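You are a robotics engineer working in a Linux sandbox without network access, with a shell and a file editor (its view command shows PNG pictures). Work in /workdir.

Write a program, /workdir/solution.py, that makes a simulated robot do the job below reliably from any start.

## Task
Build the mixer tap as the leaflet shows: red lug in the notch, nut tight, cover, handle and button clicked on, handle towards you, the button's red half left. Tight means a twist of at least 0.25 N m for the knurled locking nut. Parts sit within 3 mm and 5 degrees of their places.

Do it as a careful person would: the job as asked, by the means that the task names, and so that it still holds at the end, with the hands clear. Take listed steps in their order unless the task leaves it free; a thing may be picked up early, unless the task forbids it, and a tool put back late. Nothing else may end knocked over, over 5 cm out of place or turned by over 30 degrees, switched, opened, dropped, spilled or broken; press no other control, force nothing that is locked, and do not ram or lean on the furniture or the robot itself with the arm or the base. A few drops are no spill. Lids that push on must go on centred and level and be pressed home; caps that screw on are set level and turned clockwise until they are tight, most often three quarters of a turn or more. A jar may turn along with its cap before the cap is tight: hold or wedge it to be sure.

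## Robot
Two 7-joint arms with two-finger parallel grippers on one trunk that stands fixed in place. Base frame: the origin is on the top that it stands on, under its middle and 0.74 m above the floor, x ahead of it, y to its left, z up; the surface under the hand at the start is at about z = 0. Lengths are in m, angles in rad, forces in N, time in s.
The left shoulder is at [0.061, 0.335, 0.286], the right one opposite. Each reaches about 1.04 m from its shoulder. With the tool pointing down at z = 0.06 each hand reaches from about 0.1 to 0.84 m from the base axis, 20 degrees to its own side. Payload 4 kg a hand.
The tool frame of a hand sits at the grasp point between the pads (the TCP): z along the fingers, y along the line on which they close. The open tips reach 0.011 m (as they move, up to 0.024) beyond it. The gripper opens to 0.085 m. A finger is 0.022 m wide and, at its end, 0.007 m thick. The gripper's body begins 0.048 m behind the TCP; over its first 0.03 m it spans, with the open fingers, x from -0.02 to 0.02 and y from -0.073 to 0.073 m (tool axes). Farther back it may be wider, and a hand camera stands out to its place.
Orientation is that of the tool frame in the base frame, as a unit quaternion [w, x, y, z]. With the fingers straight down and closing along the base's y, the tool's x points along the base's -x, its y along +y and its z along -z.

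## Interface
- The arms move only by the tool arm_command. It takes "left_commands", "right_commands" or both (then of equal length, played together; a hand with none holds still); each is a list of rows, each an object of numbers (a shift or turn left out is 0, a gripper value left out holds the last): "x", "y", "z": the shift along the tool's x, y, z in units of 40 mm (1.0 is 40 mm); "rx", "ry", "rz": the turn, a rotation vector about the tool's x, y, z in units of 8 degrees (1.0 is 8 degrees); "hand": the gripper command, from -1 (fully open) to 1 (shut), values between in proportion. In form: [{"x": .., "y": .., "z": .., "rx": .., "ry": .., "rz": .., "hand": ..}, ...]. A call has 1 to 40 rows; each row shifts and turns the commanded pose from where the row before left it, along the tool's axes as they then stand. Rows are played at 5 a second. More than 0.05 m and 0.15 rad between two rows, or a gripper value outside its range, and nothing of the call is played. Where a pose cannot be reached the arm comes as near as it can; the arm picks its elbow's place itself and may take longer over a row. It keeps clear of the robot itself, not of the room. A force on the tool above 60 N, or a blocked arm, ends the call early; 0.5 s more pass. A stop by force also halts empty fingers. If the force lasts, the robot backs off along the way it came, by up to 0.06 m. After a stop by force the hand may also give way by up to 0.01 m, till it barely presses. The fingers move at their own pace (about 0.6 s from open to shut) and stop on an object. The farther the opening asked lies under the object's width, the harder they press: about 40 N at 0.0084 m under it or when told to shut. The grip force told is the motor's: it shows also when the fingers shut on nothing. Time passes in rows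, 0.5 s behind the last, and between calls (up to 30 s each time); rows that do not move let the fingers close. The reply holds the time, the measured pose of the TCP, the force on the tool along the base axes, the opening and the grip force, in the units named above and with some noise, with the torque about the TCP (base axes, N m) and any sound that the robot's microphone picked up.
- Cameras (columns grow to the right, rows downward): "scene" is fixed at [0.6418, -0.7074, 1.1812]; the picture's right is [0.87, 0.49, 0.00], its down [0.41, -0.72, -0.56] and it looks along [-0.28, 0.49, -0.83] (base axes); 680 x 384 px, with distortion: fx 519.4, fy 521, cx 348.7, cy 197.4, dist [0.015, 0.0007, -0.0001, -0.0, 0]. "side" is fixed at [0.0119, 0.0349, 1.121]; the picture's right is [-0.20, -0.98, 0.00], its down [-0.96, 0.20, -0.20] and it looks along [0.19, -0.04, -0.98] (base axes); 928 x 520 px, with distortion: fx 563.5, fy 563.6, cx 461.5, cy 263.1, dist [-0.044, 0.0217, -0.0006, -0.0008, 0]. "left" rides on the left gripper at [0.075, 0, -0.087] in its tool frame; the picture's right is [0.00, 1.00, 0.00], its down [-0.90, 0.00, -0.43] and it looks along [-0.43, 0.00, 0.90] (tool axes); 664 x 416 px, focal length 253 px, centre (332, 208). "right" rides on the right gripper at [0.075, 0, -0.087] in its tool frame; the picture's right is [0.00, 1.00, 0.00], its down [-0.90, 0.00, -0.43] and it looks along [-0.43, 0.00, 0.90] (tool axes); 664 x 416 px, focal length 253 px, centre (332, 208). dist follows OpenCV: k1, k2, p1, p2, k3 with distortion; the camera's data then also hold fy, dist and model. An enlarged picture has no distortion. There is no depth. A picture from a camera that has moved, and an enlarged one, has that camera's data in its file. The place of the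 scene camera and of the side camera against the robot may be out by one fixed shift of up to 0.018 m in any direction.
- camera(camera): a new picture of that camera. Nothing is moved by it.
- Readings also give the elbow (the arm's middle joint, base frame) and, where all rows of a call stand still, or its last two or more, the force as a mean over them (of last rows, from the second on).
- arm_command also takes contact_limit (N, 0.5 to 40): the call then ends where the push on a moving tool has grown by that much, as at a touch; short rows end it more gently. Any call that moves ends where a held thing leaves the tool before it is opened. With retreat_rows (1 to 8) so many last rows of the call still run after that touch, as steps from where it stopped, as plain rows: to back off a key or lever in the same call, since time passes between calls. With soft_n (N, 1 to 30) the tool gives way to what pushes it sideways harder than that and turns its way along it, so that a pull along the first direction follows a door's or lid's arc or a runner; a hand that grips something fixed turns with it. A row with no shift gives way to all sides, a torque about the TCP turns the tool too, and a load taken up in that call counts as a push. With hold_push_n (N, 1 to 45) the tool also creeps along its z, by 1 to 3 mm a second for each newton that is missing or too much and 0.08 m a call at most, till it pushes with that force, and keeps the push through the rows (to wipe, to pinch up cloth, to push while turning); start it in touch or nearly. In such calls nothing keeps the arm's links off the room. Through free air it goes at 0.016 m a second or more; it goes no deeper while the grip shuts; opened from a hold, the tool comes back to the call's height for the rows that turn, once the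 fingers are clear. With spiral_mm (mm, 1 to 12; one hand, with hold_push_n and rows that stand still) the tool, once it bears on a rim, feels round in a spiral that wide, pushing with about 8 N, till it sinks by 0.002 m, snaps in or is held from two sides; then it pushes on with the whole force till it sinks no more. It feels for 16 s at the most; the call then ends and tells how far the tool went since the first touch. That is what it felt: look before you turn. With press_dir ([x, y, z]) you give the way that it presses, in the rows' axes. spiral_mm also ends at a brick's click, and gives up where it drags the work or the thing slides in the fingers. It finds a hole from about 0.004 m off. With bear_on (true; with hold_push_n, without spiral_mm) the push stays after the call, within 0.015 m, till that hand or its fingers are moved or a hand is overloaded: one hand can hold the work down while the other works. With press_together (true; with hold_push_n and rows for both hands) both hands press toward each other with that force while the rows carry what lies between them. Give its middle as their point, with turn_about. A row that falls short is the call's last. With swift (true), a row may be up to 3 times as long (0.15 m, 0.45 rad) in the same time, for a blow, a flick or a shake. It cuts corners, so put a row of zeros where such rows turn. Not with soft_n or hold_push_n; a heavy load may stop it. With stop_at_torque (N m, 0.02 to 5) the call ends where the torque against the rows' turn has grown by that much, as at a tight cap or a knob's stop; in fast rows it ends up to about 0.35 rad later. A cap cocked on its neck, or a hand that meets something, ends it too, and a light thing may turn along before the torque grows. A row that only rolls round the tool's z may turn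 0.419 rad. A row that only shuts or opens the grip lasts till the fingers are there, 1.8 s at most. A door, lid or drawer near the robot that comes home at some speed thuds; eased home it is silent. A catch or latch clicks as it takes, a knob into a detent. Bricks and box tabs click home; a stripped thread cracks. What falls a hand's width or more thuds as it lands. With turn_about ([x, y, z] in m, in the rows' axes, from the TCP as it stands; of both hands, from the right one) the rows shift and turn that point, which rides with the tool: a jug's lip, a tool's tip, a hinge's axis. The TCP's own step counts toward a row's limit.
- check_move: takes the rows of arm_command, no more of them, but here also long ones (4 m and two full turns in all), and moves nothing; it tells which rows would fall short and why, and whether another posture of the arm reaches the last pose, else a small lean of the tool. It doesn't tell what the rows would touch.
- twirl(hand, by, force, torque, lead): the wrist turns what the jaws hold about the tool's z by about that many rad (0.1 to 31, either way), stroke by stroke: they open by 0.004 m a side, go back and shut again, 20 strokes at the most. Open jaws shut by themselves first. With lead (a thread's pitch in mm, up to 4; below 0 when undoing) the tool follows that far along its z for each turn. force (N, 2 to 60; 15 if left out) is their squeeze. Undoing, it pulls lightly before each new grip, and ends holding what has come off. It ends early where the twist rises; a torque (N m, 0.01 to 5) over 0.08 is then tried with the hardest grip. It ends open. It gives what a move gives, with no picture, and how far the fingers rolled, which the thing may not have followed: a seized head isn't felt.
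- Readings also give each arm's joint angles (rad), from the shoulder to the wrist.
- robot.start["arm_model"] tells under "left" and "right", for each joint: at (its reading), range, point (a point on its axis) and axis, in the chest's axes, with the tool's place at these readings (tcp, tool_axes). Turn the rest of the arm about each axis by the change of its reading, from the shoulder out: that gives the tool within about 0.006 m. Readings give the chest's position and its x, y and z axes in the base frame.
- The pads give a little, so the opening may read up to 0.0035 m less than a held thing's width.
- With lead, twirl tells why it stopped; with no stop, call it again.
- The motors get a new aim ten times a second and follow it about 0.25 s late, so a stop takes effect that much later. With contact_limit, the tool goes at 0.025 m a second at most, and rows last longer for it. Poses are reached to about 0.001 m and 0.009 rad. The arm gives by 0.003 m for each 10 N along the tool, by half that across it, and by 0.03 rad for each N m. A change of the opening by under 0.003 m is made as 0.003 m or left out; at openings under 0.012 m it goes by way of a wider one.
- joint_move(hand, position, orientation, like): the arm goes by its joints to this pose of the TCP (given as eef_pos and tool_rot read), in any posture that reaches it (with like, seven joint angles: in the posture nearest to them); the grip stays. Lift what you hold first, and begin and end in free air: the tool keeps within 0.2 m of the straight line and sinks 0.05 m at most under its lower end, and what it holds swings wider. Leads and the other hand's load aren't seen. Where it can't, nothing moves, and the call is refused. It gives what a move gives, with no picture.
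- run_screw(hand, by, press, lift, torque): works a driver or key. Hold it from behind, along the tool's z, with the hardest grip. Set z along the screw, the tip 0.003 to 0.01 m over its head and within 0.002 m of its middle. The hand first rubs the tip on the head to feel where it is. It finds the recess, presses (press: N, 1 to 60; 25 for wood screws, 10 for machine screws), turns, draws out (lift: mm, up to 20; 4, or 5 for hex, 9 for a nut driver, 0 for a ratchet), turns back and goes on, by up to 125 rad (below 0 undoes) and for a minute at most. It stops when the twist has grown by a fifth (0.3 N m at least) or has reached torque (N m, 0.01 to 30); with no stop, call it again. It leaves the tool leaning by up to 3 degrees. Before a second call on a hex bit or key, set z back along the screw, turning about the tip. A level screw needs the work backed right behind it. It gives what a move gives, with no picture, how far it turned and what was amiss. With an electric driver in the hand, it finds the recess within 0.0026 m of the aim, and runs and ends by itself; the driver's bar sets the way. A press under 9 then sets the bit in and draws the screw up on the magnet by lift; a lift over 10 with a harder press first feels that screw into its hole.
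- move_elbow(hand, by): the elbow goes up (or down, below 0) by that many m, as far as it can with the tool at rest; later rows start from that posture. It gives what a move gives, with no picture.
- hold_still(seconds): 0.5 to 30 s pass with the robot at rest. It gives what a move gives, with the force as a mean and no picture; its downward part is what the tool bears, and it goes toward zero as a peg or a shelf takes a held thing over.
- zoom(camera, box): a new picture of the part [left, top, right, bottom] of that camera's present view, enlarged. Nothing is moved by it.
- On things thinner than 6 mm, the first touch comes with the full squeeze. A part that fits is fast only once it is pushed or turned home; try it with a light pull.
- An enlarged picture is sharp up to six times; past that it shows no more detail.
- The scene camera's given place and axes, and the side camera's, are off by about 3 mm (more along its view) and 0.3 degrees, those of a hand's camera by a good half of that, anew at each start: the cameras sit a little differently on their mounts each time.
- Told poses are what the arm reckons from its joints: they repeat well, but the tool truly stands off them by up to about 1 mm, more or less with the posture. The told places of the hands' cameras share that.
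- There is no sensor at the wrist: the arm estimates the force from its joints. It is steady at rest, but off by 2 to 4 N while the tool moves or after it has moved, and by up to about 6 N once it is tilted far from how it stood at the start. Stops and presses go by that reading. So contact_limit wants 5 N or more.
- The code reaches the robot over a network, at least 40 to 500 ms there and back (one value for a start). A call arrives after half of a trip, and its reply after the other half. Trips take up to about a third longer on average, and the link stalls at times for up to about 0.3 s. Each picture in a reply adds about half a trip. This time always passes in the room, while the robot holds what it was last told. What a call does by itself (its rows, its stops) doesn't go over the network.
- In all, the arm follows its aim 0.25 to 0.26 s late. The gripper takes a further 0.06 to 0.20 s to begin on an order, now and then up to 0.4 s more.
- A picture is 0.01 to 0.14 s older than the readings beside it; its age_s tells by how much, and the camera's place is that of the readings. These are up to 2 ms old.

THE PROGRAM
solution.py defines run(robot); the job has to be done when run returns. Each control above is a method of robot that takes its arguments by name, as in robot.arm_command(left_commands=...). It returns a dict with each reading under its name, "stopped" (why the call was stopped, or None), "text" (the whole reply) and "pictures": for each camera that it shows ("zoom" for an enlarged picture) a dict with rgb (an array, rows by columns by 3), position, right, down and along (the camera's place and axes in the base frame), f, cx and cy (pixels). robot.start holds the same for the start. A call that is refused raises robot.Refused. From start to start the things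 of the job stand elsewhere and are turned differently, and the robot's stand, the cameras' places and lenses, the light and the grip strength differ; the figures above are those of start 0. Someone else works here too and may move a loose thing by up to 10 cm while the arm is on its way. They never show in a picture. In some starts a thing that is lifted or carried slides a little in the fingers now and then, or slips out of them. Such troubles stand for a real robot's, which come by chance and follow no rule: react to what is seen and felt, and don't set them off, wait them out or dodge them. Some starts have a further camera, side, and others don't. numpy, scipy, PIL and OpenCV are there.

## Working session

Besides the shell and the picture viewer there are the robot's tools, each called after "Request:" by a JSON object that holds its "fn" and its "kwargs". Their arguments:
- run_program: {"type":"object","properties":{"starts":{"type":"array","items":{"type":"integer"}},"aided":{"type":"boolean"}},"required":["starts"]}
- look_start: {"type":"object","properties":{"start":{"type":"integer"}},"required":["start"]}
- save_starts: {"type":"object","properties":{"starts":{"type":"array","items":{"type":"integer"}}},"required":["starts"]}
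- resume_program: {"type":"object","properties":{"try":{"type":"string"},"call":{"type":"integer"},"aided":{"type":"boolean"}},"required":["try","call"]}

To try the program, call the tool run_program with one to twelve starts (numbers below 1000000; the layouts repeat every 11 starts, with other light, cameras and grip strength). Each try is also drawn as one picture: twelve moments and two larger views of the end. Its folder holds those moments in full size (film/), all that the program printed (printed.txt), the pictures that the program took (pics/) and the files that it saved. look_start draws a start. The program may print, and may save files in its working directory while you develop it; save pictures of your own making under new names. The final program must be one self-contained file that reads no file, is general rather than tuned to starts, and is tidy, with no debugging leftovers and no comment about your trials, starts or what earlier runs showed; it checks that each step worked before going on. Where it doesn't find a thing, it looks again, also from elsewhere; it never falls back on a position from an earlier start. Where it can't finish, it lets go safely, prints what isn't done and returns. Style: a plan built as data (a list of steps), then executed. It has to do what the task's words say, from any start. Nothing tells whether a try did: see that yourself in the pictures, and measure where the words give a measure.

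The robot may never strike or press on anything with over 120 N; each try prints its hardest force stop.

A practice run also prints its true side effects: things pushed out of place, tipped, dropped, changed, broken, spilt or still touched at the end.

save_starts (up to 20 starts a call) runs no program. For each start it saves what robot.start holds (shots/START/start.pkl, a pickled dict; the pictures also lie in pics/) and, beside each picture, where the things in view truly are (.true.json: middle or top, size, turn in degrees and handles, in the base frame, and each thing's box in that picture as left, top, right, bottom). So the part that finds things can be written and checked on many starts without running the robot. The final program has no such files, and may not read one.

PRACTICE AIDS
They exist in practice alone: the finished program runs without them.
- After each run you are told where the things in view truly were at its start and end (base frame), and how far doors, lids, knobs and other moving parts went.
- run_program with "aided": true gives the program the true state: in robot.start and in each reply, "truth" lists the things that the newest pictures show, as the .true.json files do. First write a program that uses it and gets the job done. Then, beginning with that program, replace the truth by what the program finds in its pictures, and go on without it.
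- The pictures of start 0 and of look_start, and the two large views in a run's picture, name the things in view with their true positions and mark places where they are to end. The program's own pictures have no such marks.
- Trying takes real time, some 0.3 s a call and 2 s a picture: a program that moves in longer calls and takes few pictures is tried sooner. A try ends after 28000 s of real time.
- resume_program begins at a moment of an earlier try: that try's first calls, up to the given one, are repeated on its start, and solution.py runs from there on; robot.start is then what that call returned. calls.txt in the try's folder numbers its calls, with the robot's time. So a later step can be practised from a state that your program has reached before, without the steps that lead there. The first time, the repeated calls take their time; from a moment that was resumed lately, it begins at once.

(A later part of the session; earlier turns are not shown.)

```bash
cd /workdir && cat src/80_hands.py src/10_head.py
```

```text
# ---------------------------------------------------------------- taking parts and putting them down

SQUEEZE = 12 * MM
LOOK_BACK, HOVER = 70 * MM, 12 * MM
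LOWEST_TCP = 0.09       # below this the palm would meet the top of the tap body


@dataclass
class Load:
    """A part in a hand; held is its pose in the tool frame."""
    arm: Arm
    part: Part
    grip: Grip
    held: np.ndarray
    offers: int = 0

    @property
    def pose(self):
        return self.arm.pose @ self.held

    def tool(self, poses):
        return poses @ np.linalg.inv(self.held)


class Handler(Scout):
    """Picks parts up, carries them and lets go of them."""

    def __init__(self, robot, seats):
        super().__init__(robot, seats)
        self.load = None

    def ways_on(self, arm, part, held, turns, start=None):
        """Routes that bring a held part onto the tap at one of the turns: from high above it to its lowest."""
        seat = part.seat
        tools = np.array([arm.tap @ turned(turn) for turn in turns]) @ np.linalg.inv(held)
        lowest = at_least(raised(tools, seat.home * MM), LOWEST_TCP)
        hover = raised(tools, seat.meets * MM + HOVER)
        poses = np.stack([at_least(raised(hover, 0.04), CARRY_HEIGHT), hover, lowest], axis=1)
        return routes(arm, poses, hand_balls(part.kind.grip.opening), self.pillars(but=part, stack=False), self.room,
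                      cargo=carried_balls(held, part.kind.limb_balls), start=start)

    def grasps(self, part):
        """Routes to the part, rated by how well the arm can then also bring it to its seat."""
        grips, leans = part.kind.grip.poses()
        tools = part.pose @ grips
        look = tools @ frame((0, 0, -LOOK_BACK))
        turns = [part.seat.turn * DEG] if part.kind.marks else YAWS[::4]
        hand, pillars = hand_balls(part.kind.grip.opening), self.pillars(but=part)
        for arm in self.arms:
            poses = np.stack([arm.overhead(look, CARRY_HEIGHT), look, tools, arm.overhead(tools, CARRY_HEIGHT)], axis=1)
            for route in routes(arm, poses, hand, pillars, self.room, 3 * np.abs(leans))[:24]:
                for onward in self.ways_on(arm, part, np.linalg.inv(grips[route.choice]), turns, route.joints[-1])[:1]:
                    yield replace(route, cost=route.cost + onward.cost)

    def fetch(self, part):
        for _ in range(4):
            if part.pose is None:
                self.find_again(part)
            route = self.take(self.grasps(part))
            load = Load(route.arm, part, part.kind.grip, np.linalg.solve(route.poses[2], part.pose))
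            load.arm.set_opening(load.grip.opening)
            load.arm.move(route.poses[1])
            if self.look_closely(load.arm, part):
                back = min(0.045, (part.kind.height - load.grip.tips + 4) * MM)
                load.arm.settle(load.tool(part.pose) @ frame((0, 0, -back)))
                if self.still_there(load.arm, part):
                    return self.grasp(load)
        raise Setback(f"the {part.name} isn't where it was seen")

    def grasp(self, load):
        arm, part, grip = load.arm, load.part, load.grip
        goal = load.tool(part.pose)
        arm.line(raised(goal, -4 * MM * grip.felt), step=(2 if grip.felt else 4) * MM, contact_limit=6)
        if arm.pose[2, 3] > goal[2, 3] + 2.5 * MM:
            raise Setback(f"the fingers met something on their way to the {part.name}")
        arm.set_opening(grip.width * MM - SQUEEZE)
        load.held = np.linalg.solve(arm.pose, part.pose)
        self.load, part.pose = load, None
        arm.loaded, arm.cargo = True, carried_balls(load.held, part.kind.limb_balls)
        self.feel_hold()
        arm.line(raised(arm.aim, 0.035), step=8 * MM)
        self.feel_hold()

    def feel_hold(self):
        """Checks by the opening that the part is between the fingers."""
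        if not -4.5 * MM < self.load.arm.opening - self.load.grip.width * MM < 3 * MM:
            raise Dropped(f"the {self.load.part.name} isn't in the fingers")

    def look_at_load(self):
        """Renews the part's pose in the hand; returns by how much it had shifted."""
        self.feel_hold()
        load, kind = self.load, self.load.part.seat.kind
        view = load.arm.zoom(carried(load.pose, kind.top)[0], (kind.radius + (24 if kind.limb else 12)) * MM)
        pose, quality = gripped(view, kind, load.pose, load.arm.pose)
        shift = apart(pose, load.pose)[0]
        if quality < 0.35:
            raise Setback(f"the {kind.name} isn't clear to see in the fingers")
        load.held = np.linalg.solve(load.arm.pose, pose)
        return shift

    def let_go(self, mounted):
        load, self.load = self.load, None
        load.arm.loaded, load.arm.cargo = False, NO_BALLS
        load.part.pose, load.part.mounted = load.part.seat.on(load.arm.tap) if mounted else load.pose, mounted
        load.arm.set_opening(load.grip.opening)

    def set_down(self, reserved=NO_BALLS):
        """Sets the load on bare table, with room for the fingers all round, and away from the reserved balls."""
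        load, kind = self.load, self.load.part.seat.kind
        arm, pillars = load.arm, np.vstack([self.pillars(), pillars_of(reserved)])
        dx, dy, turn = grid(*[np.arange(-0.3, 0.31, 0.03)] * 2, YAWS[::4])
        spots = np.column_stack([load.pose[0, 3] + dx, load.pose[1, 3] + dy, np.zeros(len(dx))])
        space = np.minimum(self.room.gaps(balls(spots, 0)), np.min([beside(spots, each) for each in pillars], axis=0))
        chosen = np.flatnonzero(space > kind.radius * MM + 0.035)
        tools = load.tool(np.array([frame(spots[index]) @ turned(turn[index]) @ kind.stance for index in chosen]))
        bias = 4 * np.hypot(dx, dy)[chosen] + 25 * np.maximum(0.1 - space[chosen], 0)
        route = self.take(routes(arm, np.stack([arm.overhead(tools, CARRY_HEIGHT), tools], axis=1),
                                 hand_balls(load.grip.opening), pillars, self.room, bias, arm.cargo))
        arm.move(raised(route.poses[1], 0.02), step=0.025)
        arm.line(raised(route.poses[1], -6 * MM), step=2 * MM, contact_limit=6)
        load.part.kind = kind
        self.let_go(mounted=False)
        load.part.pose = route.poses[1] @ load.held
        arm.line(arm.aim @ frame((0, 0, -0.04)))

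    def recover(self, setback):
        """After a setback: notes where a dropped part left the hand, and regrips one that didn't go on twice."""
        load = self.load
        if load and isinstance(setback, Dropped):
            over_tap = np.linalg.norm((load.pose - self.tap)[:2, 3]) < 0.015
            self.let_go(mounted=over_tap)
            if not over_tap:
                load.part.lose(load.pose[:3, 3])
        elif load and load.offers > 1:
            self.set_down()


"""Builds the mixer tap of the leaflet with two arms and their hand cameras.

Poses are 4x4 matrices in the base frame. A part's own frame has its origin in the middle of its
underside, z along its axis and x towards its mark: the lug, the spout's nose, the lever, the red half.
"""
from dataclasses import dataclass, replace
from functools import cached_property
from itertools import product

import cv2
import numpy as np
from scipy.optimize import least_squares
from scipy.spatial.transform import Rotation

MM = 1e-3
DEG = np.pi / 180
UP = np.array([0.0, 0.0, 1.0])


class Setback(Exception):
    """A move or a check failed; the step may be tried again."""


class Dropped(Setback):
    """The part isn't in the fingers any more."""


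class Missing(Setback):
    """A thing wasn't seen from anywhere."""


# ---------------------------------------------------------------- geometry

def frame(position=(0, 0, 0), rotation=np.eye(3)):
    pose = np.eye(4)
    pose[:3, :3], pose[:3, 3] = rotation, position
    return pose


def twist(six):
    """The pose for a shift (first three values) and a rotation vector (last three)."""
    return frame(six[:3], Rotation.from_rotvec(six[3:]).as_matrix())


def spin(axis, angle):
    """Rotation matrices about axis 0, 1 or 2, for one angle or an array of them."""
    angle = np.asarray(angle, float)
    i, j = (axis + 1) % 3, (axis + 2) % 3
    matrix = np.zeros(angle.shape + (3, 3))
    matrix[..., axis, axis] = 1
    matrix[..., i, i] = matrix[..., j, j] = np.cos(angle)
    matrix[..., j, i], matrix[..., i, j] = np.sin(angle), -np.sin(angle)
    return matrix


def turned(angle, axis=2):
    return frame(rotation=spin(axis, angle))


def raised(pose, height):
    return frame(UP * height) @ pose


def at_least(poses, height):
    lifted = np.array(poses)
    lifted[..., 2, 3] = np.maximum(lifted[..., 2, 3], height)
    return lifted


def carried(pose, points):
    return np.atleast_2d(points) @ np.swapaxes(pose[..., :3, :3], -1, -2) + pose[..., None, :3, 3]


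def unit(vectors):
    return vectors / np.maximum(np.linalg.norm(vectors, axis=-1, keepdims=True), 1e-12)


def wrapped(angle, period=2 * np.pi):
    return (angle + period / 2) % period - period / 2


def heading(pose):
    return np.arctan2(pose[1, 0], pose[0, 0])


def tilt(pose):
    return np.arccos(np.clip(pose[2, 2], -1, 1))


def apart(a, b):
    """Distance and angle between two poses."""
    return np.linalg.norm(a[:3, 3] - b[:3, 3]), Rotation.from_matrix(a[:3, :3].T @ b[:3, :3]).magnitude()


def halfway(a, b):
    return frame((a[:3, 3] + b[:3, 3]) / 2, Rotation.from_matrix([a[:3, :3], b[:3, :3]]).mean().as_matrix())


def circle(radius, height=0.0, count=72):
    angles = np.linspace(0, 2 * np.pi, count, endpoint=False)
    return np.column_stack([radius * np.cos(angles), radius * np.sin(angles), np.full(count, height)])


def hand_down(position, yaw, pitch=0.0, roll=0.0):
    """The tool pointing down, its camera on the side given by yaw; pitch leans the wrist away from that side."""
    return frame(position, spin(2, yaw) @ np.diag([1.0, -1.0, -1.0]) @ spin(1, pitch) @ spin(0, roll))


def grid(*values):
    """Every combination of the values, one array for each."""
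    return [axis.ravel() for axis in np.meshgrid(*values, indexing="ij")]
```

```bash
cd /workdir && cat src/30_parts.py src/15_colour.py
```

```text
# ---------------------------------------------------------------- the parts

def ring(radius, height):
    return circle(radius, height, 24)


def bar(start, end):
    return np.linspace(start, end, 24)


def mirrored(start, end):
    """A line and its mirror image on the part's other side."""
    return (start, end), (np.multiply(start, (1, -1, 1)), np.multiply(end, (1, -1, 1)))


def rectangle(x, y, height):
    """The sides of a level rectangle, short of its corners."""
    return (*mirrored((-0.85 * x, y, height), (0.85 * x, y, height)),
            *(((end, -0.85 * y, height), (end, 0.85 * y, height)) for end in (x, -x)))


def sectors(middles, reach):
    return tuple(middle + turn for middle in middles for turn in range(-reach, reach + 1, 15))


@dataclass(frozen=True)
class Grip:
    """A way to hold a part; lengths are in mm, angles in degrees."""
    width: float
    tips: float                         # height of the fingers' lowest corner in the part's frame
    turns: tuple = tuple(range(0, 360, 15))
    lean: float = 24
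    offset: float = 0                   # of the TCP from the part's axis, along the line of closing
    play: float = 16                    # how much wider the fingers come and go
    felt: bool = False                  # a thin part: the tips first touch what it lies on
    rolls: bool = False                 # the part may roll between the pads, and the hand's camera can see it
    outline: Outline = None             # what still shows truly, if the fingers hide edges or are mirrored in them

    @property
    def opening(self):
        return (self.width + self.play) * MM

    def poses(self):
        """Tool poses in the part's frame, and the lean of each."""
        turns, leans = grid(np.array(self.turns) * DEG, np.unique(np.linspace(-self.lean, self.lean, 7)) * DEG)
        to_low_corner = 17 * np.sin(leans) * self.felt
        heights = self.tips + (11 - np.abs(to_low_corner)) * np.abs(np.sin(leans))
        return np.array([hand_down(UP * height * MM, turn, lean)
                         @ frame((aside * MM, self.offset * MM, -tip_reach(self.width * MM)))
                         for turn, lean, aside, height in zip(turns, leans, to_low_corner, heights)]), leans


@dataclass(frozen=True, eq=False)
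class Kind:
    """How one sort of part looks and is held when it lies in one way; lengths are in mm and in its own frame."""
    name: str
    radius: float
    height: float
    outline: Outline
    paints: tuple                       # colour tests, each with the points at which it holds
    grip: Grip = None
    marks: tuple = ()                   # paints that tell which way the part is turned
    limb: tuple = ()                    # balls that cover what stands out from the round body
    rise: float = 0                     # of its origin above the table
    tip: float = 0                      # degrees by which its x dips
    ground: tuple = ()                  # paints of what it lies on

    @property
    def top(self):
        return np.array([0, 0, self.outline.circles[0][1] * MM])

    @property
    def stance(self):
        return frame(UP * self.rise * MM, spin(1, self.tip * DEG))

    @property
    def limb_balls(self):
        return np.reshape(self.limb, (-1, 4)) * MM


def on_rest(kind, grip):
    """The thin ring as it lies on the rest's two rails, its x along them."""
    rails = (*mirrored((-14, 11, 0), (14, 11, 0)), *mirrored((-9, 16, 0), (9, 16, 0)))
    beside = np.vstack([bar((-32, y, -14), (32, y, -14)) for y in (-30, 30)])
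    return replace(kind, rise=14, grip=grip, outline=replace(kind.outline, lines=rails),
                   ground=((wood, ring(8, 0)), (no_wood, beside)))


BLOCK = Outline(lines=rectangle(54.5, 74.5, 30))
BODY = Kind("tap body", 20.6, 118,
            Outline(((19.45, 118, ALL), (18.1, 118, ALL), (17.1, 117, ALL), (20.45, 116.4, ALL), (20.6, 106, NEAR))),
            ((brass, ring(18.8, 118)), (brass, ring(9, 118))))
GASKET = Kind("gasket", 28, 4, Outline(((28, 4, ALL), (22.3, 4, ALL), (21.05, 2.8, ALL), (28, 0, NEAR))),
              ((black, ring(25, 4)),), Grip(9, 0, offset=23, play=8, felt=True),
              ground=((no_wood, ring(8, 4)),))
PLINTH = Kind("plinth ring", 29, 13, Outline(((26, 13, ALL), (21.1, 13, ALL), (29, 10.1, ALL))),
              ((steel, ring(23.5, 13)),), Grip(58, 1.2), ground=((no_wood, ring(8, 13)),))
SLIDE = Kind("slide ring", 26, 4.5, Outline(((26, 4.5, ALL), (22.3, 4.5, ALL), (21.05, 3.3, ALL), (26, 0, NEAR))),
             ((white, ring(24, 4.5)),), Grip(52, 0, felt=True), ground=((no_wood, ring(8, 4)),))
SPOUT = Kind("spout", 26, 50, Outline(((26.2, 50, ALL), (21.2, 50, ALL)), rods=((8.5, (37, 0, 27), (130, 0, 54.5)),)),
             ((steel, ring(23.5, 50)),), Grip(52, 20, sectors((0, 180), 30), lean=30),
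             marks=((steel, bar((45, 0, 33), (130, 0, 57))),),
             limb=(*np.linspace((40, 0, 28, 10), (160, 0, 63, 10), 8), (169, 0, 56, 10), (169, 0, 41, 10)),
             rise=0.5, tip=1)
BARREL = Outline(((12, 54.6, NEAR), (10.8, 55.8, NEAR), (16.5, 40, NEAR), (12, 40, NEAR)),
                 ((16.5, (0, 0, 3), (0, 0, 39)), (12, (0, 0, 41), (0, 0, 54))))
CARTRIDGE = Kind("cartridge", 16.5, 72,
                 Outline(((12, 55, ALL), *BARREL.circles[2:]), BARREL.rods, rectangle(4.45, 4.45, 71.2)),
                 ((white, ring(9, 56)), (blue, ring(14.5, 40))),
                 Grip(9, 57, (0, 90, 180, 270), lean=36, outline=BARREL),
                 marks=((red, bar((18.2, -3.5, 40), (18.2, 3.5, 40))),))
NUT = Kind("nut", 24.8, 15, Outline(((23.8, 15, ALL), (13, 15, ALL), (24.8, 14, ALL))),
           ((brass, ring(18.5, 15)),), Grip(49.6, 2.5, lean=30))
DOME = Kind("dome cover", 28.8, 24.5, Outline(((26.5, 20.5, ALL), (13.4, 24.5, ALL))),
            ((steel, ring(19, 23.5)),), Grip(57.6, 2.5))
LEVER = mirrored((25, 7.15, 18.7), (80, 7.15, 30.7))
HANDLE = Kind("handle", 20, 28, Outline(((19.5, 20.5, ALL), (4, 27.1, ALL)), lines=LEVER),
              ((steel, ring(12, 22)), (white, ring(1.5, 28))),
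              Grip(40, 3.5, sectors((0, 180), 30), lean=30, rolls=True,
                   outline=Outline(((4, 27.1, ALL), (4, 22, NEAR), (19.1, 21.1, FAR), (20, 0.7, NEAR)),
                                   ((4, (0, 0, 22), (0, 0, 27)),), LEVER)),
              marks=((steel, bar((28, 0, 20), (82, 0, 32))),),
              limb=tuple(np.linspace((28, 0, 16, 8), (82, 0, 28, 8), 5)))
BUTTON = Kind("button", 10, 11.5,
              Outline(((8.3, 11.5, ALL), (10, 9.5, ALL), (10, 0, NEAR)), lines=(((0, -7, 11.5), (0, 7, 11.5)),)),
              ((lambda c: red(c) + blue(c), ring(5, 11.5)),), Grip(20, 1.5, rolls=True),
              marks=((red, bar((3, -6, 11.5), (3, 6, 11.5))), (blue, bar((-3, -6, 11.5), (-3, 6, 11.5)))))
KINDS = (BODY, GASKET, on_rest(GASKET, GASKET.grip), PLINTH, SLIDE, on_rest(SLIDE, Grip(52, -6, sectors((0, 180), 15))),
         SPOUT, replace(SPOUT, rise=5.4, tip=12.3), CARTRIDGE, NUT, DOME, HANDLE, BUTTON)


# ---------------------------------------------------------------- finding the parts in pictures

@dataclass
class Sighting:
    kind: Kind
    pose: np.ndarray
    score: float
    eye: np.ndarray

    @property
    def top(self):
        return carried(self.pose, self.kind.top)[0]

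    def miss(self, points):
        """By how much the line of sight misses the nearest of the points."""
        return np.linalg.norm(np.cross(points - self.eye, unit(self.top - self.eye)), axis=-1).min()


def painted(view, paints, poses):
    """How well the picture's colours agree with the paints, from 0 to 1, for a pose or an array of poses."""
    agreement = 1.0
    for test, points in paints:
        colours = view.colours(carried(poses, points * MM))
        shown = colours[..., 1] > 0
        agreement = agreement * (test(colours) * shown).sum(-1) / np.maximum(shown.sum(-1), len(points) / 3)
    return agreement


def turns_of(view, kind, pose, paints):
    """The pose turned about the vertical in the ways that suit the paints; a mark out of sight faces away."""
    pivot, angles = carried(pose, kind.top)[0], np.arange(0, 360, 3) * DEG
    poses = np.array([frame(pivot) @ turned(angle) @ frame(-pivot) @ pose for angle in angles])
    agreement = painted(view, paints, poses)
    if agreement.max() < 0.15:
        agreement = poses[:, :2, 0] @ unit((pivot - view.eye)[:2])
    best = np.argsort(-agreement)[:90 if kind.limb else 30]
    return poses[best[agreement[best] >= (0.6 if kind.limb else 0.85) * agreement.max()]]


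def lying(view, kind, guess, reach):
    """Fits a part that lies within reach of the guess, turned any way."""
    pose = scan(view, Outline(kind.outline.circles), [guess], reach)
    if kind.marks or kind.rise:
        pose = scan(view, kind.outline, turns_of(view, kind, pose, kind.marks or kind.ground), 2 * MM)
    rocking = 0.02 if kind.tip else 1e-4
    pose, quality = refine(view, kind.outline, pose, (3 * MM, 3 * MM, 0.3 * MM, rocking, rocking, 0.05))
    paints = kind.paints + kind.ground + (kind.marks if kind.limb else ())
    return Sighting(kind, pose, quality * painted(view, paints, pose), view.eye)


def round_spots(view, kind, count=7):
    """Poses at which a view from above shows circles as large as the kind's first two, with table around them."""
    top = carried(kind.stance, kind.top)[0]
    scale = view.f / (view.eye[2] - top[2]) * MM
    radii = [radius * scale for radius, _, side in kind.outline.circles[:2] if side == ALL]
    half = int(max(radii)) + 3
    across, down = np.meshgrid(*[np.arange(-half, half + 1.0)] * 2)
    distance, angle = np.hypot(across, down), np.arctan2(down, across)
    band = sum(np.exp(-0.5 * (distance - radius) ** 2) for radius in radii)
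    response = sum(cv2.filter2D(view.directions[..., axis], -1, band * wave(2 * angle) / band.sum())
                   for axis, wave in enumerate((np.cos, np.sin)))
    response *= ramp(cv2.blur(view.bare, (220, 220)), 0.03, 0.15)
    for _ in range(count):
        _, strength, _, pixel = cv2.minMaxLoc(response)
        if strength > 0.15:
            yield frame(view.on_level(pixel, top[2]) - top) @ kind.stance
        cv2.circle(response, pixel, 12, 0, -1)


def sightings(view, names):
    found = [lying(view, kind, guess, 2 * MM) for kind in KINDS if kind.name in names
             for guess in round_spots(view, kind)]
    return [sighting for sighting in found if sighting.score > 0.2]


def agreed(found, names):
    """At most one sighting for each entry of names: those that most views agree on, no two on the same spot."""
    groups = []
    for sighting in sorted(found, key=lambda each: -each.score):
        group = next((group for group in groups if group[0].kind is sighting.kind
                      and np.linalg.norm(group[0].top - sighting.top) < 14 * MM), None)
        if group is None:
            groups.append([sighting])
        elif all(other.eye is not sighting.eye for other in group):
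            group.append(sighting)
    names, chosen = list(names), []
    for group in sorted(groups, key=lambda group: -sum(each.score ** 2 for each in group)):
        best = group[0]
        if best.kind.name in names and best.score > 0.35 and all(best.miss(other.top) > 18 * MM for other in chosen):
            names.remove(best.kind.name)
            chosen.append(best)
    return chosen


def sighted(view, kind, guess, reach):
    """Fits an upright part at close range, where its size tells how far away it is."""
    away = unit(carried(guess, kind.top)[0] - view.eye)
    guesses = [frame(away * depth) @ guess for depth in np.arange(-reach, reach, 1.5 * MM)]
    pose = scan(view, kind.outline, guesses, reach, level=False)
    return refine(view, kind.outline, pose, (5 * MM, 5 * MM, 5 * MM, 1e-5, 1e-5, 1e-5))


def gripped(view, kind, expected, tool):
    """Fits a part between the fingers: it may have slid along their pads, or turned on them."""
    outline, axes, rolls = kind.grip.outline or kind.outline, tool[:3, :3], kind.grip.rolls
    pivot = tool[:3, 3] + axes[:, 2] * (tip_reach(kind.grip.width * MM) - 7 * MM)
    doubt, fits = (2 * MM, 2 * MM, 2 * MM, 0.003, 0.03, 0.03 if rolls else 1e-4), []
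    for lean in 0, -3, 3, -7, 7, -12, 12:
        tipped = twist(np.append([0, 0, 0], axes[:, 1] * lean * DEG)) @ frame(-pivot) @ expected
        guesses = [frame(pivot + unit(pivot - view.eye) * depth * MM) @ tipped for depth in (0, -2, 2, -4, 4, -7, 7)]
        pose = scan(view, replace(outline, lines=()), guesses, 8 * MM, level=False)
        if rolls:
            pose = scan(view, outline, [pose @ turned(angle * DEG) for angle in range(-16, 17, 2)], 0.5 * MM, level=False)
        fits.append(refine(view, outline, pose, doubt, axes=axes))
    fits.append(refine(view, outline, expected, doubt, axes=axes))
    return max(fits, key=lambda fit: fit[1] - 0.6 * apart(fit[0], expected)[1])


def seated(view, kind, expected, reach):
    """Fits a part on the tap's axis, up to reach above its place, where it may also hang aslant."""
    tube = np.append(expected[:2, 3], [BODY.height * MM, 20.5 * MM])
    slants = [twist((0, 0, 0, *turn)) for turn in circle(9 * DEG, count=8)]
    level = [raised(expected, height) for height in np.arange(-3 * MM, reach, 1.5 * MM)]
    fits = []
    for guesses in level[:8], level + [guess @ slant for guess in level[3::2] for slant in slants]:
        pose = scan(view, Outline(kind.outline.circles), guesses, 0.7 * MM, tube=tube)
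        if kind.marks:
            pose = scan(view, kind.outline, turns_of(view, kind, pose, kind.marks), 0.5 * MM, tube=tube)
        rocking = 0.01 + tilt(pose) / 4
        fits.append(refine(view, kind.outline, pose, (0.3 * MM, 0.3 * MM, 2 * MM, rocking, rocking, 0.05), tube))
        if fits[0][1] > 0.5:
            break
    return max(fits, key=lambda fit: fit[1])
# ---------------------------------------------------------------- colours

TABLE_COLOUR = np.array([84.0, 100.0, 89.5])


def hues(colours):
    """By how much green outweighs red, and blue (log ratios)."""
    logs = np.log(colours + 4)
    return logs[..., 1] - logs[..., 0], logs[..., 1] - logs[..., 2]


def ramp(values, zero, one):
    return np.clip((values - zero) / (one - zero), 0, 1)


def colour_gain(rgb, otherwise):
    """The gain that gives the green table its standard colour, if enough of it is in the picture."""
    smooth = cv2.GaussianBlur(rgb.astype(np.float32), (0, 0), 1.5)
    a, b = hues(smooth)
    green = (a > 0) & (b > 0) & (a + b > 0.23) & (a + b < 0.6) & (smooth[..., 1] > 45)
    return TABLE_COLOUR / np.median(smooth[green], axis=0) if green.mean() > 0.1 else otherwise


def table(colours):
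    a, b = hues(colours)
    return ramp(np.hypot(np.minimum(a - 0.17, (a - 0.17) / 2), (b - 0.11) / 1.5), 0.11, 0.06) * ramp(b, 0.03, 0.06)


def steel(colours):
    a, b = hues(colours)
    return ramp(np.hypot(a, b / 1.5), 0.25, 0.15) * (1 - table(colours)) * (colours[..., 1] > 0)


def white(colours):
    return steel(colours) * ramp(colours[..., 1], 90, 140)


def black(colours):
    return steel(colours) * ramp(colours[..., 1], 110, 80)


def brass(colours):
    a, b = hues(colours)
    return ramp(b, 0.06, 0.2) * ramp(a, 0.12, 0.04)


def wood(colours):
    a, b = hues(colours)
    return ramp(b, 0.04, 0.14) * ramp(a, -0.03, -0.15)


def no_wood(colours):
    return 1 - wood(colours)


def red(colours):
    a, b = hues(colours)
    return ramp(-a - np.maximum(b, 0), 0.1, 0.5)


def blue(colours):
    return ramp(-hues(colours)[1], 0.05, 0.3)
```

```bash
cd /workdir && cat src/40_arm.py src/50_room.py src/60_mover.py
```

```text
# ---------------------------------------------------------------- arms

CAMERA = frame((0.075, 0, -0.087), np.column_stack([(0, 1, 0), (-0.903, 0, -0.4297), (-0.4297, 0, 0.903)]))
CAMERA_F, CAMERA_SIZE = 252.7, np.array([664, 416])
FULL_OPENING = 0.085
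NO_BALLS = np.zeros((0, 4))
SWIVELS = np.array([0.0, 0.45, -0.45, 0.9, -0.9])


def tip_reach(opening):
    """How far the finger tips stand beyond the TCP; they swing forward as they close."""
    return np.sqrt(0.0575 ** 2 - (opening / 2 - 0.0055) ** 2) - 0.033


def balls(places, radius):
    places = np.asarray(places, float)
    return np.concatenate([places, np.broadcast_to(radius, places.shape[:-1])[..., None]], axis=-1)


def carried_balls(pose, local):
    return balls(carried(pose, local[:, :3]), local[:, 3])


def hand_balls(opening):
    """Balls (x, y, z, radius) in the tool frame that cover the fingers, the camera and the wrist."""
    tip, pad = tip_reach(opening) / MM, opening / 2 / MM
    finger = [(x, pad + 3.5, tip - back, 4) for x in (-7, 0, 7) for back in (4, 13)]
    finger += [(0, pad + 10, tip - 29, 11), (0, pad + 14, tip - 47, 15), (0, 43 + pad / 4, -63, 20), (0, 18, -66, 20)]
    rest = [(0, 0, -100, 40), (0, 0, -140, 46), (0, 0, -195, 46), (0, 0, -250, 48), (0, 0, -310, 55),
            (75, 0, -87, 27), (58, 22, -150, 28), (58, -22, -150, 28)]
    return np.vstack([finger, np.multiply(finger, (1, -1, 1, 1)), rest]) * MM


class Arm:
    """One arm: its kinematics, its moves and its camera."""

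    def __init__(self, robot, name, readings):
        self.robot, self.name, self.readings = robot, name, readings
        self.aim, self.mount, self.tap = self.pose, np.zeros(6), None
        self.loaded, self.cargo, self.clicks = False, NO_BALLS, 0
        self.gain = colour_gain(robot.start["pictures"][name]["rgb"], np.ones(3))
        model = robot.start["arm_model"][name]
        points, axes = np.array(model["point"] + [model["tcp"]]), unit(np.array(model["axis"]))
        for joint, angle in enumerate(model["at"]):
            undo = Rotation.from_rotvec(-angle * axes[joint])
            points[joint + 1:] = undo.apply(points[joint + 1:] - points[joint]) + points[joint]
            axes[joint + 1:] = axes[joint + 1:] @ undo.as_matrix().T
        self.signs, self.range = np.round(axes.sum(1)), np.array(model["range"])
        self.shoulder = np.append(points[0, :2], points[1, 2]) + readings["chest position"]
        self.lengths = np.diff(points[[1, 3, 5, 7], 2])

    def reading(self, name):
        return np.array(self.readings[f"{self.name}_{name}"], float)

    @property
    def pose(self):
        return frame(self.reading("eef_pos"), Rotation.from_quat(np.roll(self.reading("tool_rot"), -1)).as_matrix())

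    @property
    def opening(self):
        return float(self.reading("gripper_width"))

    @property
    def joints(self):
        return self.reading("joint angles")

    def chain(self, joints):
        """Elbow, wrist and tool pose for joint angles."""
        angles, rotation, place, places = joints * self.signs, np.eye(3), self.shoulder, []
        for link, length in enumerate(self.lengths):
            rotation = rotation @ spin(2, angles[..., 2 * link]) @ spin(1, angles[..., 2 * link + 1])
            place = place + length * rotation[..., 2]
            places.append(place)
        tool = np.zeros(place.shape[:-1] + (4, 4))
        tool[..., :3, :3], tool[..., :3, 3], tool[..., 3, 3] = rotation @ spin(2, angles[..., 6] + np.pi), place, 1
        return places[0], places[1], tool

    def link_balls(self, joints):
        """Balls (x, y, z, radius) along the upper arm and the forearm."""
        elbow, wrist, _ = self.chain(joints)
        places = [self.shoulder + (elbow - self.shoulder) * share for share in (0.4, 0.6, 0.8, 1)]
        places += [elbow + (wrist - elbow) * share for share in (0.25, 0.5, 0.75)]
        return balls(np.stack(places, axis=-2), 0.06)

    def all_balls(self, joints):
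        hand = carried_balls(self.chain(joints)[2], np.vstack([hand_balls(self.opening), self.cargo]))
        return np.concatenate([self.link_balls(joints), hand], axis=-2)

    def solve(self, poses, swivel):
        """Joint angles for poses at a swivel of the upper arm, and how far they stay from the joints' ends."""
        upper, fore, hand = self.lengths
        x, y, z = np.moveaxis(poses[..., :3, 3] - hand * poses[..., :3, 2] - self.shoulder, -1, 0)
        bend = np.arccos(np.clip((x * x + y * y + z * z - upper ** 2 - fore ** 2) / (2 * upper * fore), -1, 1))
        out, along = fore * np.sin(bend), upper + fore * np.cos(bend)
        square = x * x + y * y - (out * np.sin(swivel)) ** 2
        ahead = np.sqrt(np.maximum(square, 0))
        pan = wrapped(np.arctan2(y, x) - np.arctan2(out * np.sin(swivel), ahead))
        lift = np.arctan2(ahead, z) - np.arctan2(out * np.cos(swivel), along)
        forearm = spin(2, pan) @ spin(1, lift) @ spin(2, swivel) @ spin(1, bend)
        rest = np.swapaxes(forearm, -1, -2) @ poses[..., :3, :3] @ spin(2, np.pi)
        side = np.where(rest[..., 0, 2] < 0, -1, 1)
        joints = self.signs * np.stack(np.broadcast_arrays(
            pan, lift, swivel, bend, np.arctan2(side * rest[..., 1, 2], side * rest[..., 0, 2]),
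            side * np.arccos(np.clip(rest[..., 2, 2], -1, 1)),
            np.arctan2(side * rest[..., 2, 1], -side * rest[..., 2, 0])), axis=-1)
        slack = np.minimum(joints - self.range[:, 0], self.range[:, 1] - joints).min(-1)
        return joints, np.where(square > 0, np.minimum(slack, bend - 0.25), -1)

    def overhead(self, poses, height):
        """The poses raised to the height, and drawn towards the shoulder where they would be out of reach."""
        lifted = at_least(poses, height)
        wrist = lifted[..., :3, 3] - self.lengths[2] * lifted[..., :3, 2] - self.shoulder
        reach = np.sqrt(np.maximum((self.lengths[:2].sum() - 0.02) ** 2 - wrist[..., 2:] ** 2, 0))
        beyond = np.linalg.norm(wrist[..., :2], axis=-1, keepdims=True) - reach
        lifted[..., :2, 3] -= unit(wrist[..., :2]) * np.clip(beyond, 0, 0.1)
        return lifted

    def call(self, control, **arguments):
        reply = getattr(self.robot, control)(**arguments)
        self.readings.update(reply)
        self.clicks += any(word in str(reply.get("heard")) for word in ("snap", "click"))
        if self.loaded and "left the tool" in (reply["stopped"] or ""):
            self.aim = self.pose
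            raise Dropped("the part slipped out of the fingers")
        return reply

    def rows(self, goal, step, angle_step=0.14):
        """Rows of arm_command that lead from the present aim straight to the goal."""
        distance, angle = apart(self.aim, goal)
        count = max(1, int(np.ceil(max(distance / step, angle / angle_step))))
        turn = Rotation.from_matrix(self.aim[:3, :3].T @ goal[:3, :3]).as_rotvec() / count
        shift = self.aim[:3, :3].T @ (goal[:3, 3] - self.aim[:3, 3]) / count
        return [dict(zip(("x", "y", "z", "rx", "ry", "rz"),
                         np.append(Rotation.from_rotvec(-row * turn).apply(shift) / 0.04, turn / (8 * DEG)).tolist()))
                for row in range(count)]

    def play(self, rows, **options):
        return self.call("arm_command", **{f"{self.name}_commands": rows}, **options)

    def line(self, goal, step=0.035, **options):
        """Moves straight to the goal; returns why the move stopped early, or None."""
        step = max(step, apart(self.aim, goal)[0] / 39.5)
        stopped = self.play(self.rows(goal, step), **options)["stopped"]
        distance, angle = apart(self.pose, goal)
        short = not options and (distance > 4 * MM or angle > 2 * DEG)
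        self.aim = self.pose if stopped or short else goal
        return stopped or ("the arm fell short" if short else None)

    def move(self, goal, **options):
        stopped = self.line(goal, **options)
        if stopped:
            raise Setback(stopped)

    def check(self, goal):
        """The robot's verdict on the straight way to the goal."""
        return self.robot.check_move(**{f"{self.name}_commands": self.rows(goal, 4, 7)})["text"]

    def settle(self, goal):
        """Goes to the goal and takes out the error that the readings show."""
        self.move(goal, step=0.02)
        for _ in range(2):
            distance, angle = apart(self.pose, goal)
            if distance < 0.8 * MM and angle < 0.6 * DEG:
                break
            self.line(halfway(self.aim, goal @ np.linalg.inv(self.pose) @ self.aim))

    def swing(self, goal, joints):
        """Goes to the goal by the joints; tells whether the robot took the order."""
        quaternion = np.roll(Rotation.from_matrix(goal[:3, :3]).as_quat(), 1)
        try:
            stopped = self.call("joint_move", hand=self.name, position=goal[:3, 3].tolist(),
                                orientation=quaternion.tolist(), like=np.asarray(joints).tolist())["stopped"]
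        except self.robot.Refused:
            return False
        self.aim = self.pose if stopped else goal
        return True

    def feel_round(self, force):
        """Presses down in a small spiral, till what the hand holds sinks in."""
        self.play([{"z": 0.0}] * 2, hold_push_n=force, spiral_mm=4, press_dir=(-self.aim[2, :3]).tolist())
        self.aim = self.pose

    def twirl(self, angle, pitch, torque):
        """Screws on what is between the fingers; returns why that ended, or None if it keeps turning."""
        stopped = None
        while angle > 0 and not stopped:
            stopped = self.call("twirl", hand=self.name, by=15, lead=pitch, torque=torque)["stopped"]
            self.aim, angle = self.pose, angle - 15
        return stopped

    def set_opening(self, opening):
        self.play([{"hand": float(np.clip(1 - 2 * opening / FULL_OPENING, -1, 1))}])

    def picture(self):
        picture = self.robot.camera(camera=self.name)["pictures"][self.name]
        self.gain = colour_gain(picture["rgb"], self.gain)
        return View.of(picture, self.mount, self.gain)

    def enlarged(self, middle, half):
        middle = np.clip(middle, half, CAMERA_SIZE - half)
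        box = np.round(np.append(middle - half, middle + half)).astype(int).tolist()
        return View.of(self.robot.zoom(camera=self.name, box=box)["pictures"]["zoom"], self.mount, self.gain)

    def tiles(self):
        """Enlarged pictures that together cover the view above the fingers' joints."""
        return [self.enlarged(CAMERA_SIZE * middle, CAMERA_SIZE * 0.175)
                for middle in product((0.175, 0.5, 0.825), (0.175, 0.5))]

    def zoom(self, point, radius):
        """An enlarged picture of the ball of this radius around the point."""
        local = np.linalg.solve(self.pose @ CAMERA, np.append(point, 1))[:3]
        middle = CAMERA_SIZE / 2 + CAMERA_F * local[:2] / local[2]
        half = CAMERA_SIZE / 2 * np.clip(CAMERA_F * radius * np.linalg.norm(local) / local[2] ** 2 / 208, 1 / 6, 1)
        return self.enlarged(middle, half)


# ---------------------------------------------------------------- the room, and routes through it

def pillar(place, radius, low, high, direction=0.0, reach=(0.0, 0.0)):
    """An upright cylinder; reach draws it out along and across the direction, into a box with round corners."""
    return [place[0], place[1], (low + high) / 2, radius, (high - low) / 2, direction, *reach]


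def pillars_of(spheres):
    spheres = np.reshape(spheres, (-1, 4))
    return np.column_stack([spheres, 0.8 * spheres[:, 3], np.zeros((len(spheres), 3))])


MAST = np.array([pillar((0, 0), 0.05, 0, 0.08), pillar((-0.1, 0), 0.07, 0.76, 0.9),
                 pillar((-0.016, 0), 0.012, 0.075, 0.11, reach=(0.076, 0.016))]
                + [pillar((-0.266 * (z - 0.1), 0), 0.027, z - 0.02, z + 0.02) for z in np.arange(0.12, 0.74, 0.04)])


def beside(places, obstacle):
    """How far the places are from a pillar, seen from above."""
    x, y, _, radius, _, direction, length, width = obstacle
    local = (places[..., :2] - (x, y)) @ spin(2, direction)[:2, :2]
    return np.hypot(np.maximum(np.abs(local[..., 0]) - length, 0), np.maximum(np.abs(local[..., 1]) - width, 0)) - radius


def gaps(spheres, pillars):
    """The clearance of each ball from the nearest pillar."""
    nearest = np.full(spheres.shape[:-1], np.inf)
    for obstacle in pillars:
        aside, above = beside(spheres, obstacle), np.abs(spheres[..., 2] - obstacle[2]) - obstacle[4]
        outside = np.hypot(np.maximum(aside, 0), np.maximum(above, 0))
        nearest = np.minimum(nearest, outside + np.minimum(np.maximum(aside, above), 0))
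    return nearest - spheres[..., 3]


def crowding(spheres, clearances, margin=0.008):
    """A cost for balls that come near something; it is about 1 for each that touches."""
    return (np.maximum(1 - clearances / (margin + 0.5 * spheres[..., 3]), 0) ** 2).sum(-1)


def hindrance(spheres, pillars, margin=0.008):
    clearances = gaps(spheres, pillars)
    return np.where(clearances.min(-1) > -2 * MM, crowding(spheres, clearances, margin), np.inf)


class Room:
    """How high unknown things may stand: wherever a camera saw bare table, its line of sight was free."""
    CELL, CORNER, SHAPE = 5 * MM, np.array([-0.4, -0.85]), (260, 360)
    LEVELS = np.array([0.0, 0.02, 0.04, 0.07, 0.11, 0.16, 0.22])

    def __init__(self):
        self.cells = self.CORNER + self.CELL * np.moveaxis(np.indices(self.SHAPE), 0, -1)
        self.free = np.zeros(self.LEVELS.shape + self.SHAPE, bool)
        self.known = np.zeros(self.SHAPE, bool)
        self.distances = np.zeros(self.free.shape, np.float32)

    def add(self, view):
        bare = cv2.morphologyEx((view.bare > 0.5).astype(np.uint8), cv2.MORPH_OPEN, np.ones((3, 3)))
        for index, level in enumerate(self.LEVELS):
            self.free[index:] |= view.sample(bare, view.project(balls(self.cells, level))) > 0

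    def leave_out(self, pillars):
        """Works out the distances to unknown things, which are all but these."""
        for obstacle in pillars:
            self.known |= beside(self.cells, obstacle) < 12 * MM
        for index, free in enumerate(self.free):
            self.distances[index] = self.CELL * cv2.distanceTransform(np.uint8(self.known | free), cv2.DIST_L2, 3)

    def cell(self, places):
        return np.clip(np.round((places[..., :2] - self.CORNER) / self.CELL).astype(int), 0, np.array(self.SHAPE) - 1)

    def gaps(self, spheres):
        cell = self.cell(spheres)
        level = np.maximum(np.searchsorted(self.LEVELS, spheres[..., 2] - 0.7 * spheres[..., 3]) - 1, 0)
        return self.distances[level, cell[..., 0], cell[..., 1]] - spheres[..., 3]

    def doubt(self, spheres):
        """A cost for balls in or near space that was never seen to be free; high up, only walls can be there."""
        near = np.clip(1 - self.gaps(spheres) / (0.008 + 0.5 * spheres[..., 3]), 0, 2) ** 2
        return (near * np.where(spheres[..., 2] > 0.28, 0.03, 0.25)).sum(-1)


@dataclass
class Route:
    """Tool poses that one arm can pass through in straight lines, and its joint angles there."""
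    arm: Arm
    poses: np.ndarray
    joints: np.ndarray
    cost: float
    choice: int


def routes(arm, poses, hand, pillars, room, bias=0.0, cargo=NO_BALLS, start=None):
    """Rates choices of pose sequences (choices by poses by 4 by 4); returns the feasible ones, best first."""
    start = arm.joints if start is None else start
    joints, slack = (np.stack(values) for values in zip(*(arm.solve(poses, swivel) for swivel in SWIVELS)))
    feasible = (slack.min(-1) > 0.04) & (np.abs(np.diff(joints, axis=2)).max((2, 3), initial=0) < 2)
    cost = np.where(feasible, 4 * np.maximum(0.35 - slack.min(-1), 0) + 0.8 * SWIVELS[:, None] ** 2 + bias, np.inf)
    cost += 0.06 * np.abs(joints[:, :, 0] - start).max(-1)
    cost[feasible] += hindrance(arm.link_balls(joints[feasible]), pillars).max(-1, initial=0)
    joints, cost = joints[cost.argmin(0), np.arange(len(poses))], cost.min(0)
    feasible = np.isfinite(cost)
    spheres = carried_balls(poses[feasible], np.vstack([hand, cargo]))
    cost[feasible] += (hindrance(spheres, pillars) + room.doubt(spheres)).max(-1, initial=0)
    if len(cargo):
        swings = arm.chain(np.linspace(start, joints[feasible, 0], 16, axis=1))[2]
        cost[feasible] += hindrance(carried_balls(swings, cargo), pillars, margin=0.03).max(-1, initial=0)
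    return [Route(arm, poses[choice], joints[choice], cost[choice], choice)
            for choice in np.argsort(cost) if np.isfinite(cost[choice])]


def hands_down(places, yaws, pitches=0.0):
    places, yaws, pitches = np.broadcast_arrays(places, np.asarray(yaws)[..., None], np.asarray(pitches)[..., None])
    return np.array([hand_down(*each) for each in zip(places, yaws[:, 0], pitches[:, 0])])


# ---------------------------------------------------------------- moving about

CARRY_HEIGHT, PARK_HEIGHT = 0.29, 0.37
YAWS = np.arange(0, 360, 15) * DEG


class Mover:
    """Takes either arm to a place, with the other one out of its way."""

    def __init__(self, robot):
        self.robot, readings = robot, dict(robot.start)
        self.arms = [Arm(robot, name, readings) for name in ("left", "right")]
        self.worker, self.room = self.arms[0], Room()
        self.frame_parts = np.vstack([MAST] + [
            [pillar(arm.shoulder, 0.05, 0, 0.2), pillar(arm.shoulder, 0.065, 0.2, 0.34),
             pillar(arm.shoulder - [0.025, 0, 0], 0.04, 0, 0.12)] for arm in self.arms])
        for arm in self.arms:
            self.room.add(View.of(robot.start["pictures"][arm.name], arm.mount, arm.gain))
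        self.room.leave_out(self.frame_parts)

    def other(self, arm):
        return self.arms[arm is self.arms[0]]

    def rise(self, arm, height=CARRY_HEIGHT):
        for _ in range(2):
            if arm.aim[2, 3] < height - 0.005:
                arm.line(arm.overhead(arm.aim, height), step=0.025)

    def make_way(self, arm, joints):
        """Parks the other arm if it is near this one at any of these joint angles."""
        spheres = arm.all_balls(joints)
        idle, busy = self.other(arm), pillars_of(spheres[spheres[..., 3] > 5 * MM])
        if gaps(idle.all_balls(idle.joints), busy).min() > 0.05:
            return
        self.rise(idle)
        radius, azimuth, turn = grid((0.17, 0.23, 0.3), np.arange(-120, 121, 20) * DEG, YAWS[::3])
        places = idle.shoulder * [1, 1, 0] + np.column_stack([radius * np.cos(azimuth), radius * np.sin(azimuth),
                                                              np.full(len(radius), PARK_HEIGHT)])
        poses, hand = hands_down(places, azimuth + turn)[:, None], hand_balls(idle.opening)
        nearness = hindrance(carried_balls(poses[:, 0], hand), busy, margin=0.1)
        for route in routes(idle, poses, hand, np.vstack([self.frame_parts, busy]), self.room, nearness)[:12]:
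            if idle.swing(route.poses[0], route.joints[0]):
                return

    def go(self, route):
        """Brings the arm to the route's first pose, which is high enough to swing to; tells whether it is there."""
        arm = route.arm
        self.rise(arm)
        self.make_way(arm, np.vstack([np.linspace(arm.joints, route.joints[0], 6)[1:], route.joints[1:]]))
        if "no clear posture" in arm.check(route.poses[-1]):
            return False
        return arm.swing(route.poses[0], route.joints[0]) and apart(arm.pose, route.poses[0])[0] < 0.005

    def take(self, choices):
        """Follows the first of the routes that the robot accepts up to its first pose."""
        for route in sorted(choices, key=lambda choice: choice.cost)[:15]:
            if self.go(route):
                self.worker = route.arm
                return route
        raise Setback("no way there is clear")
```

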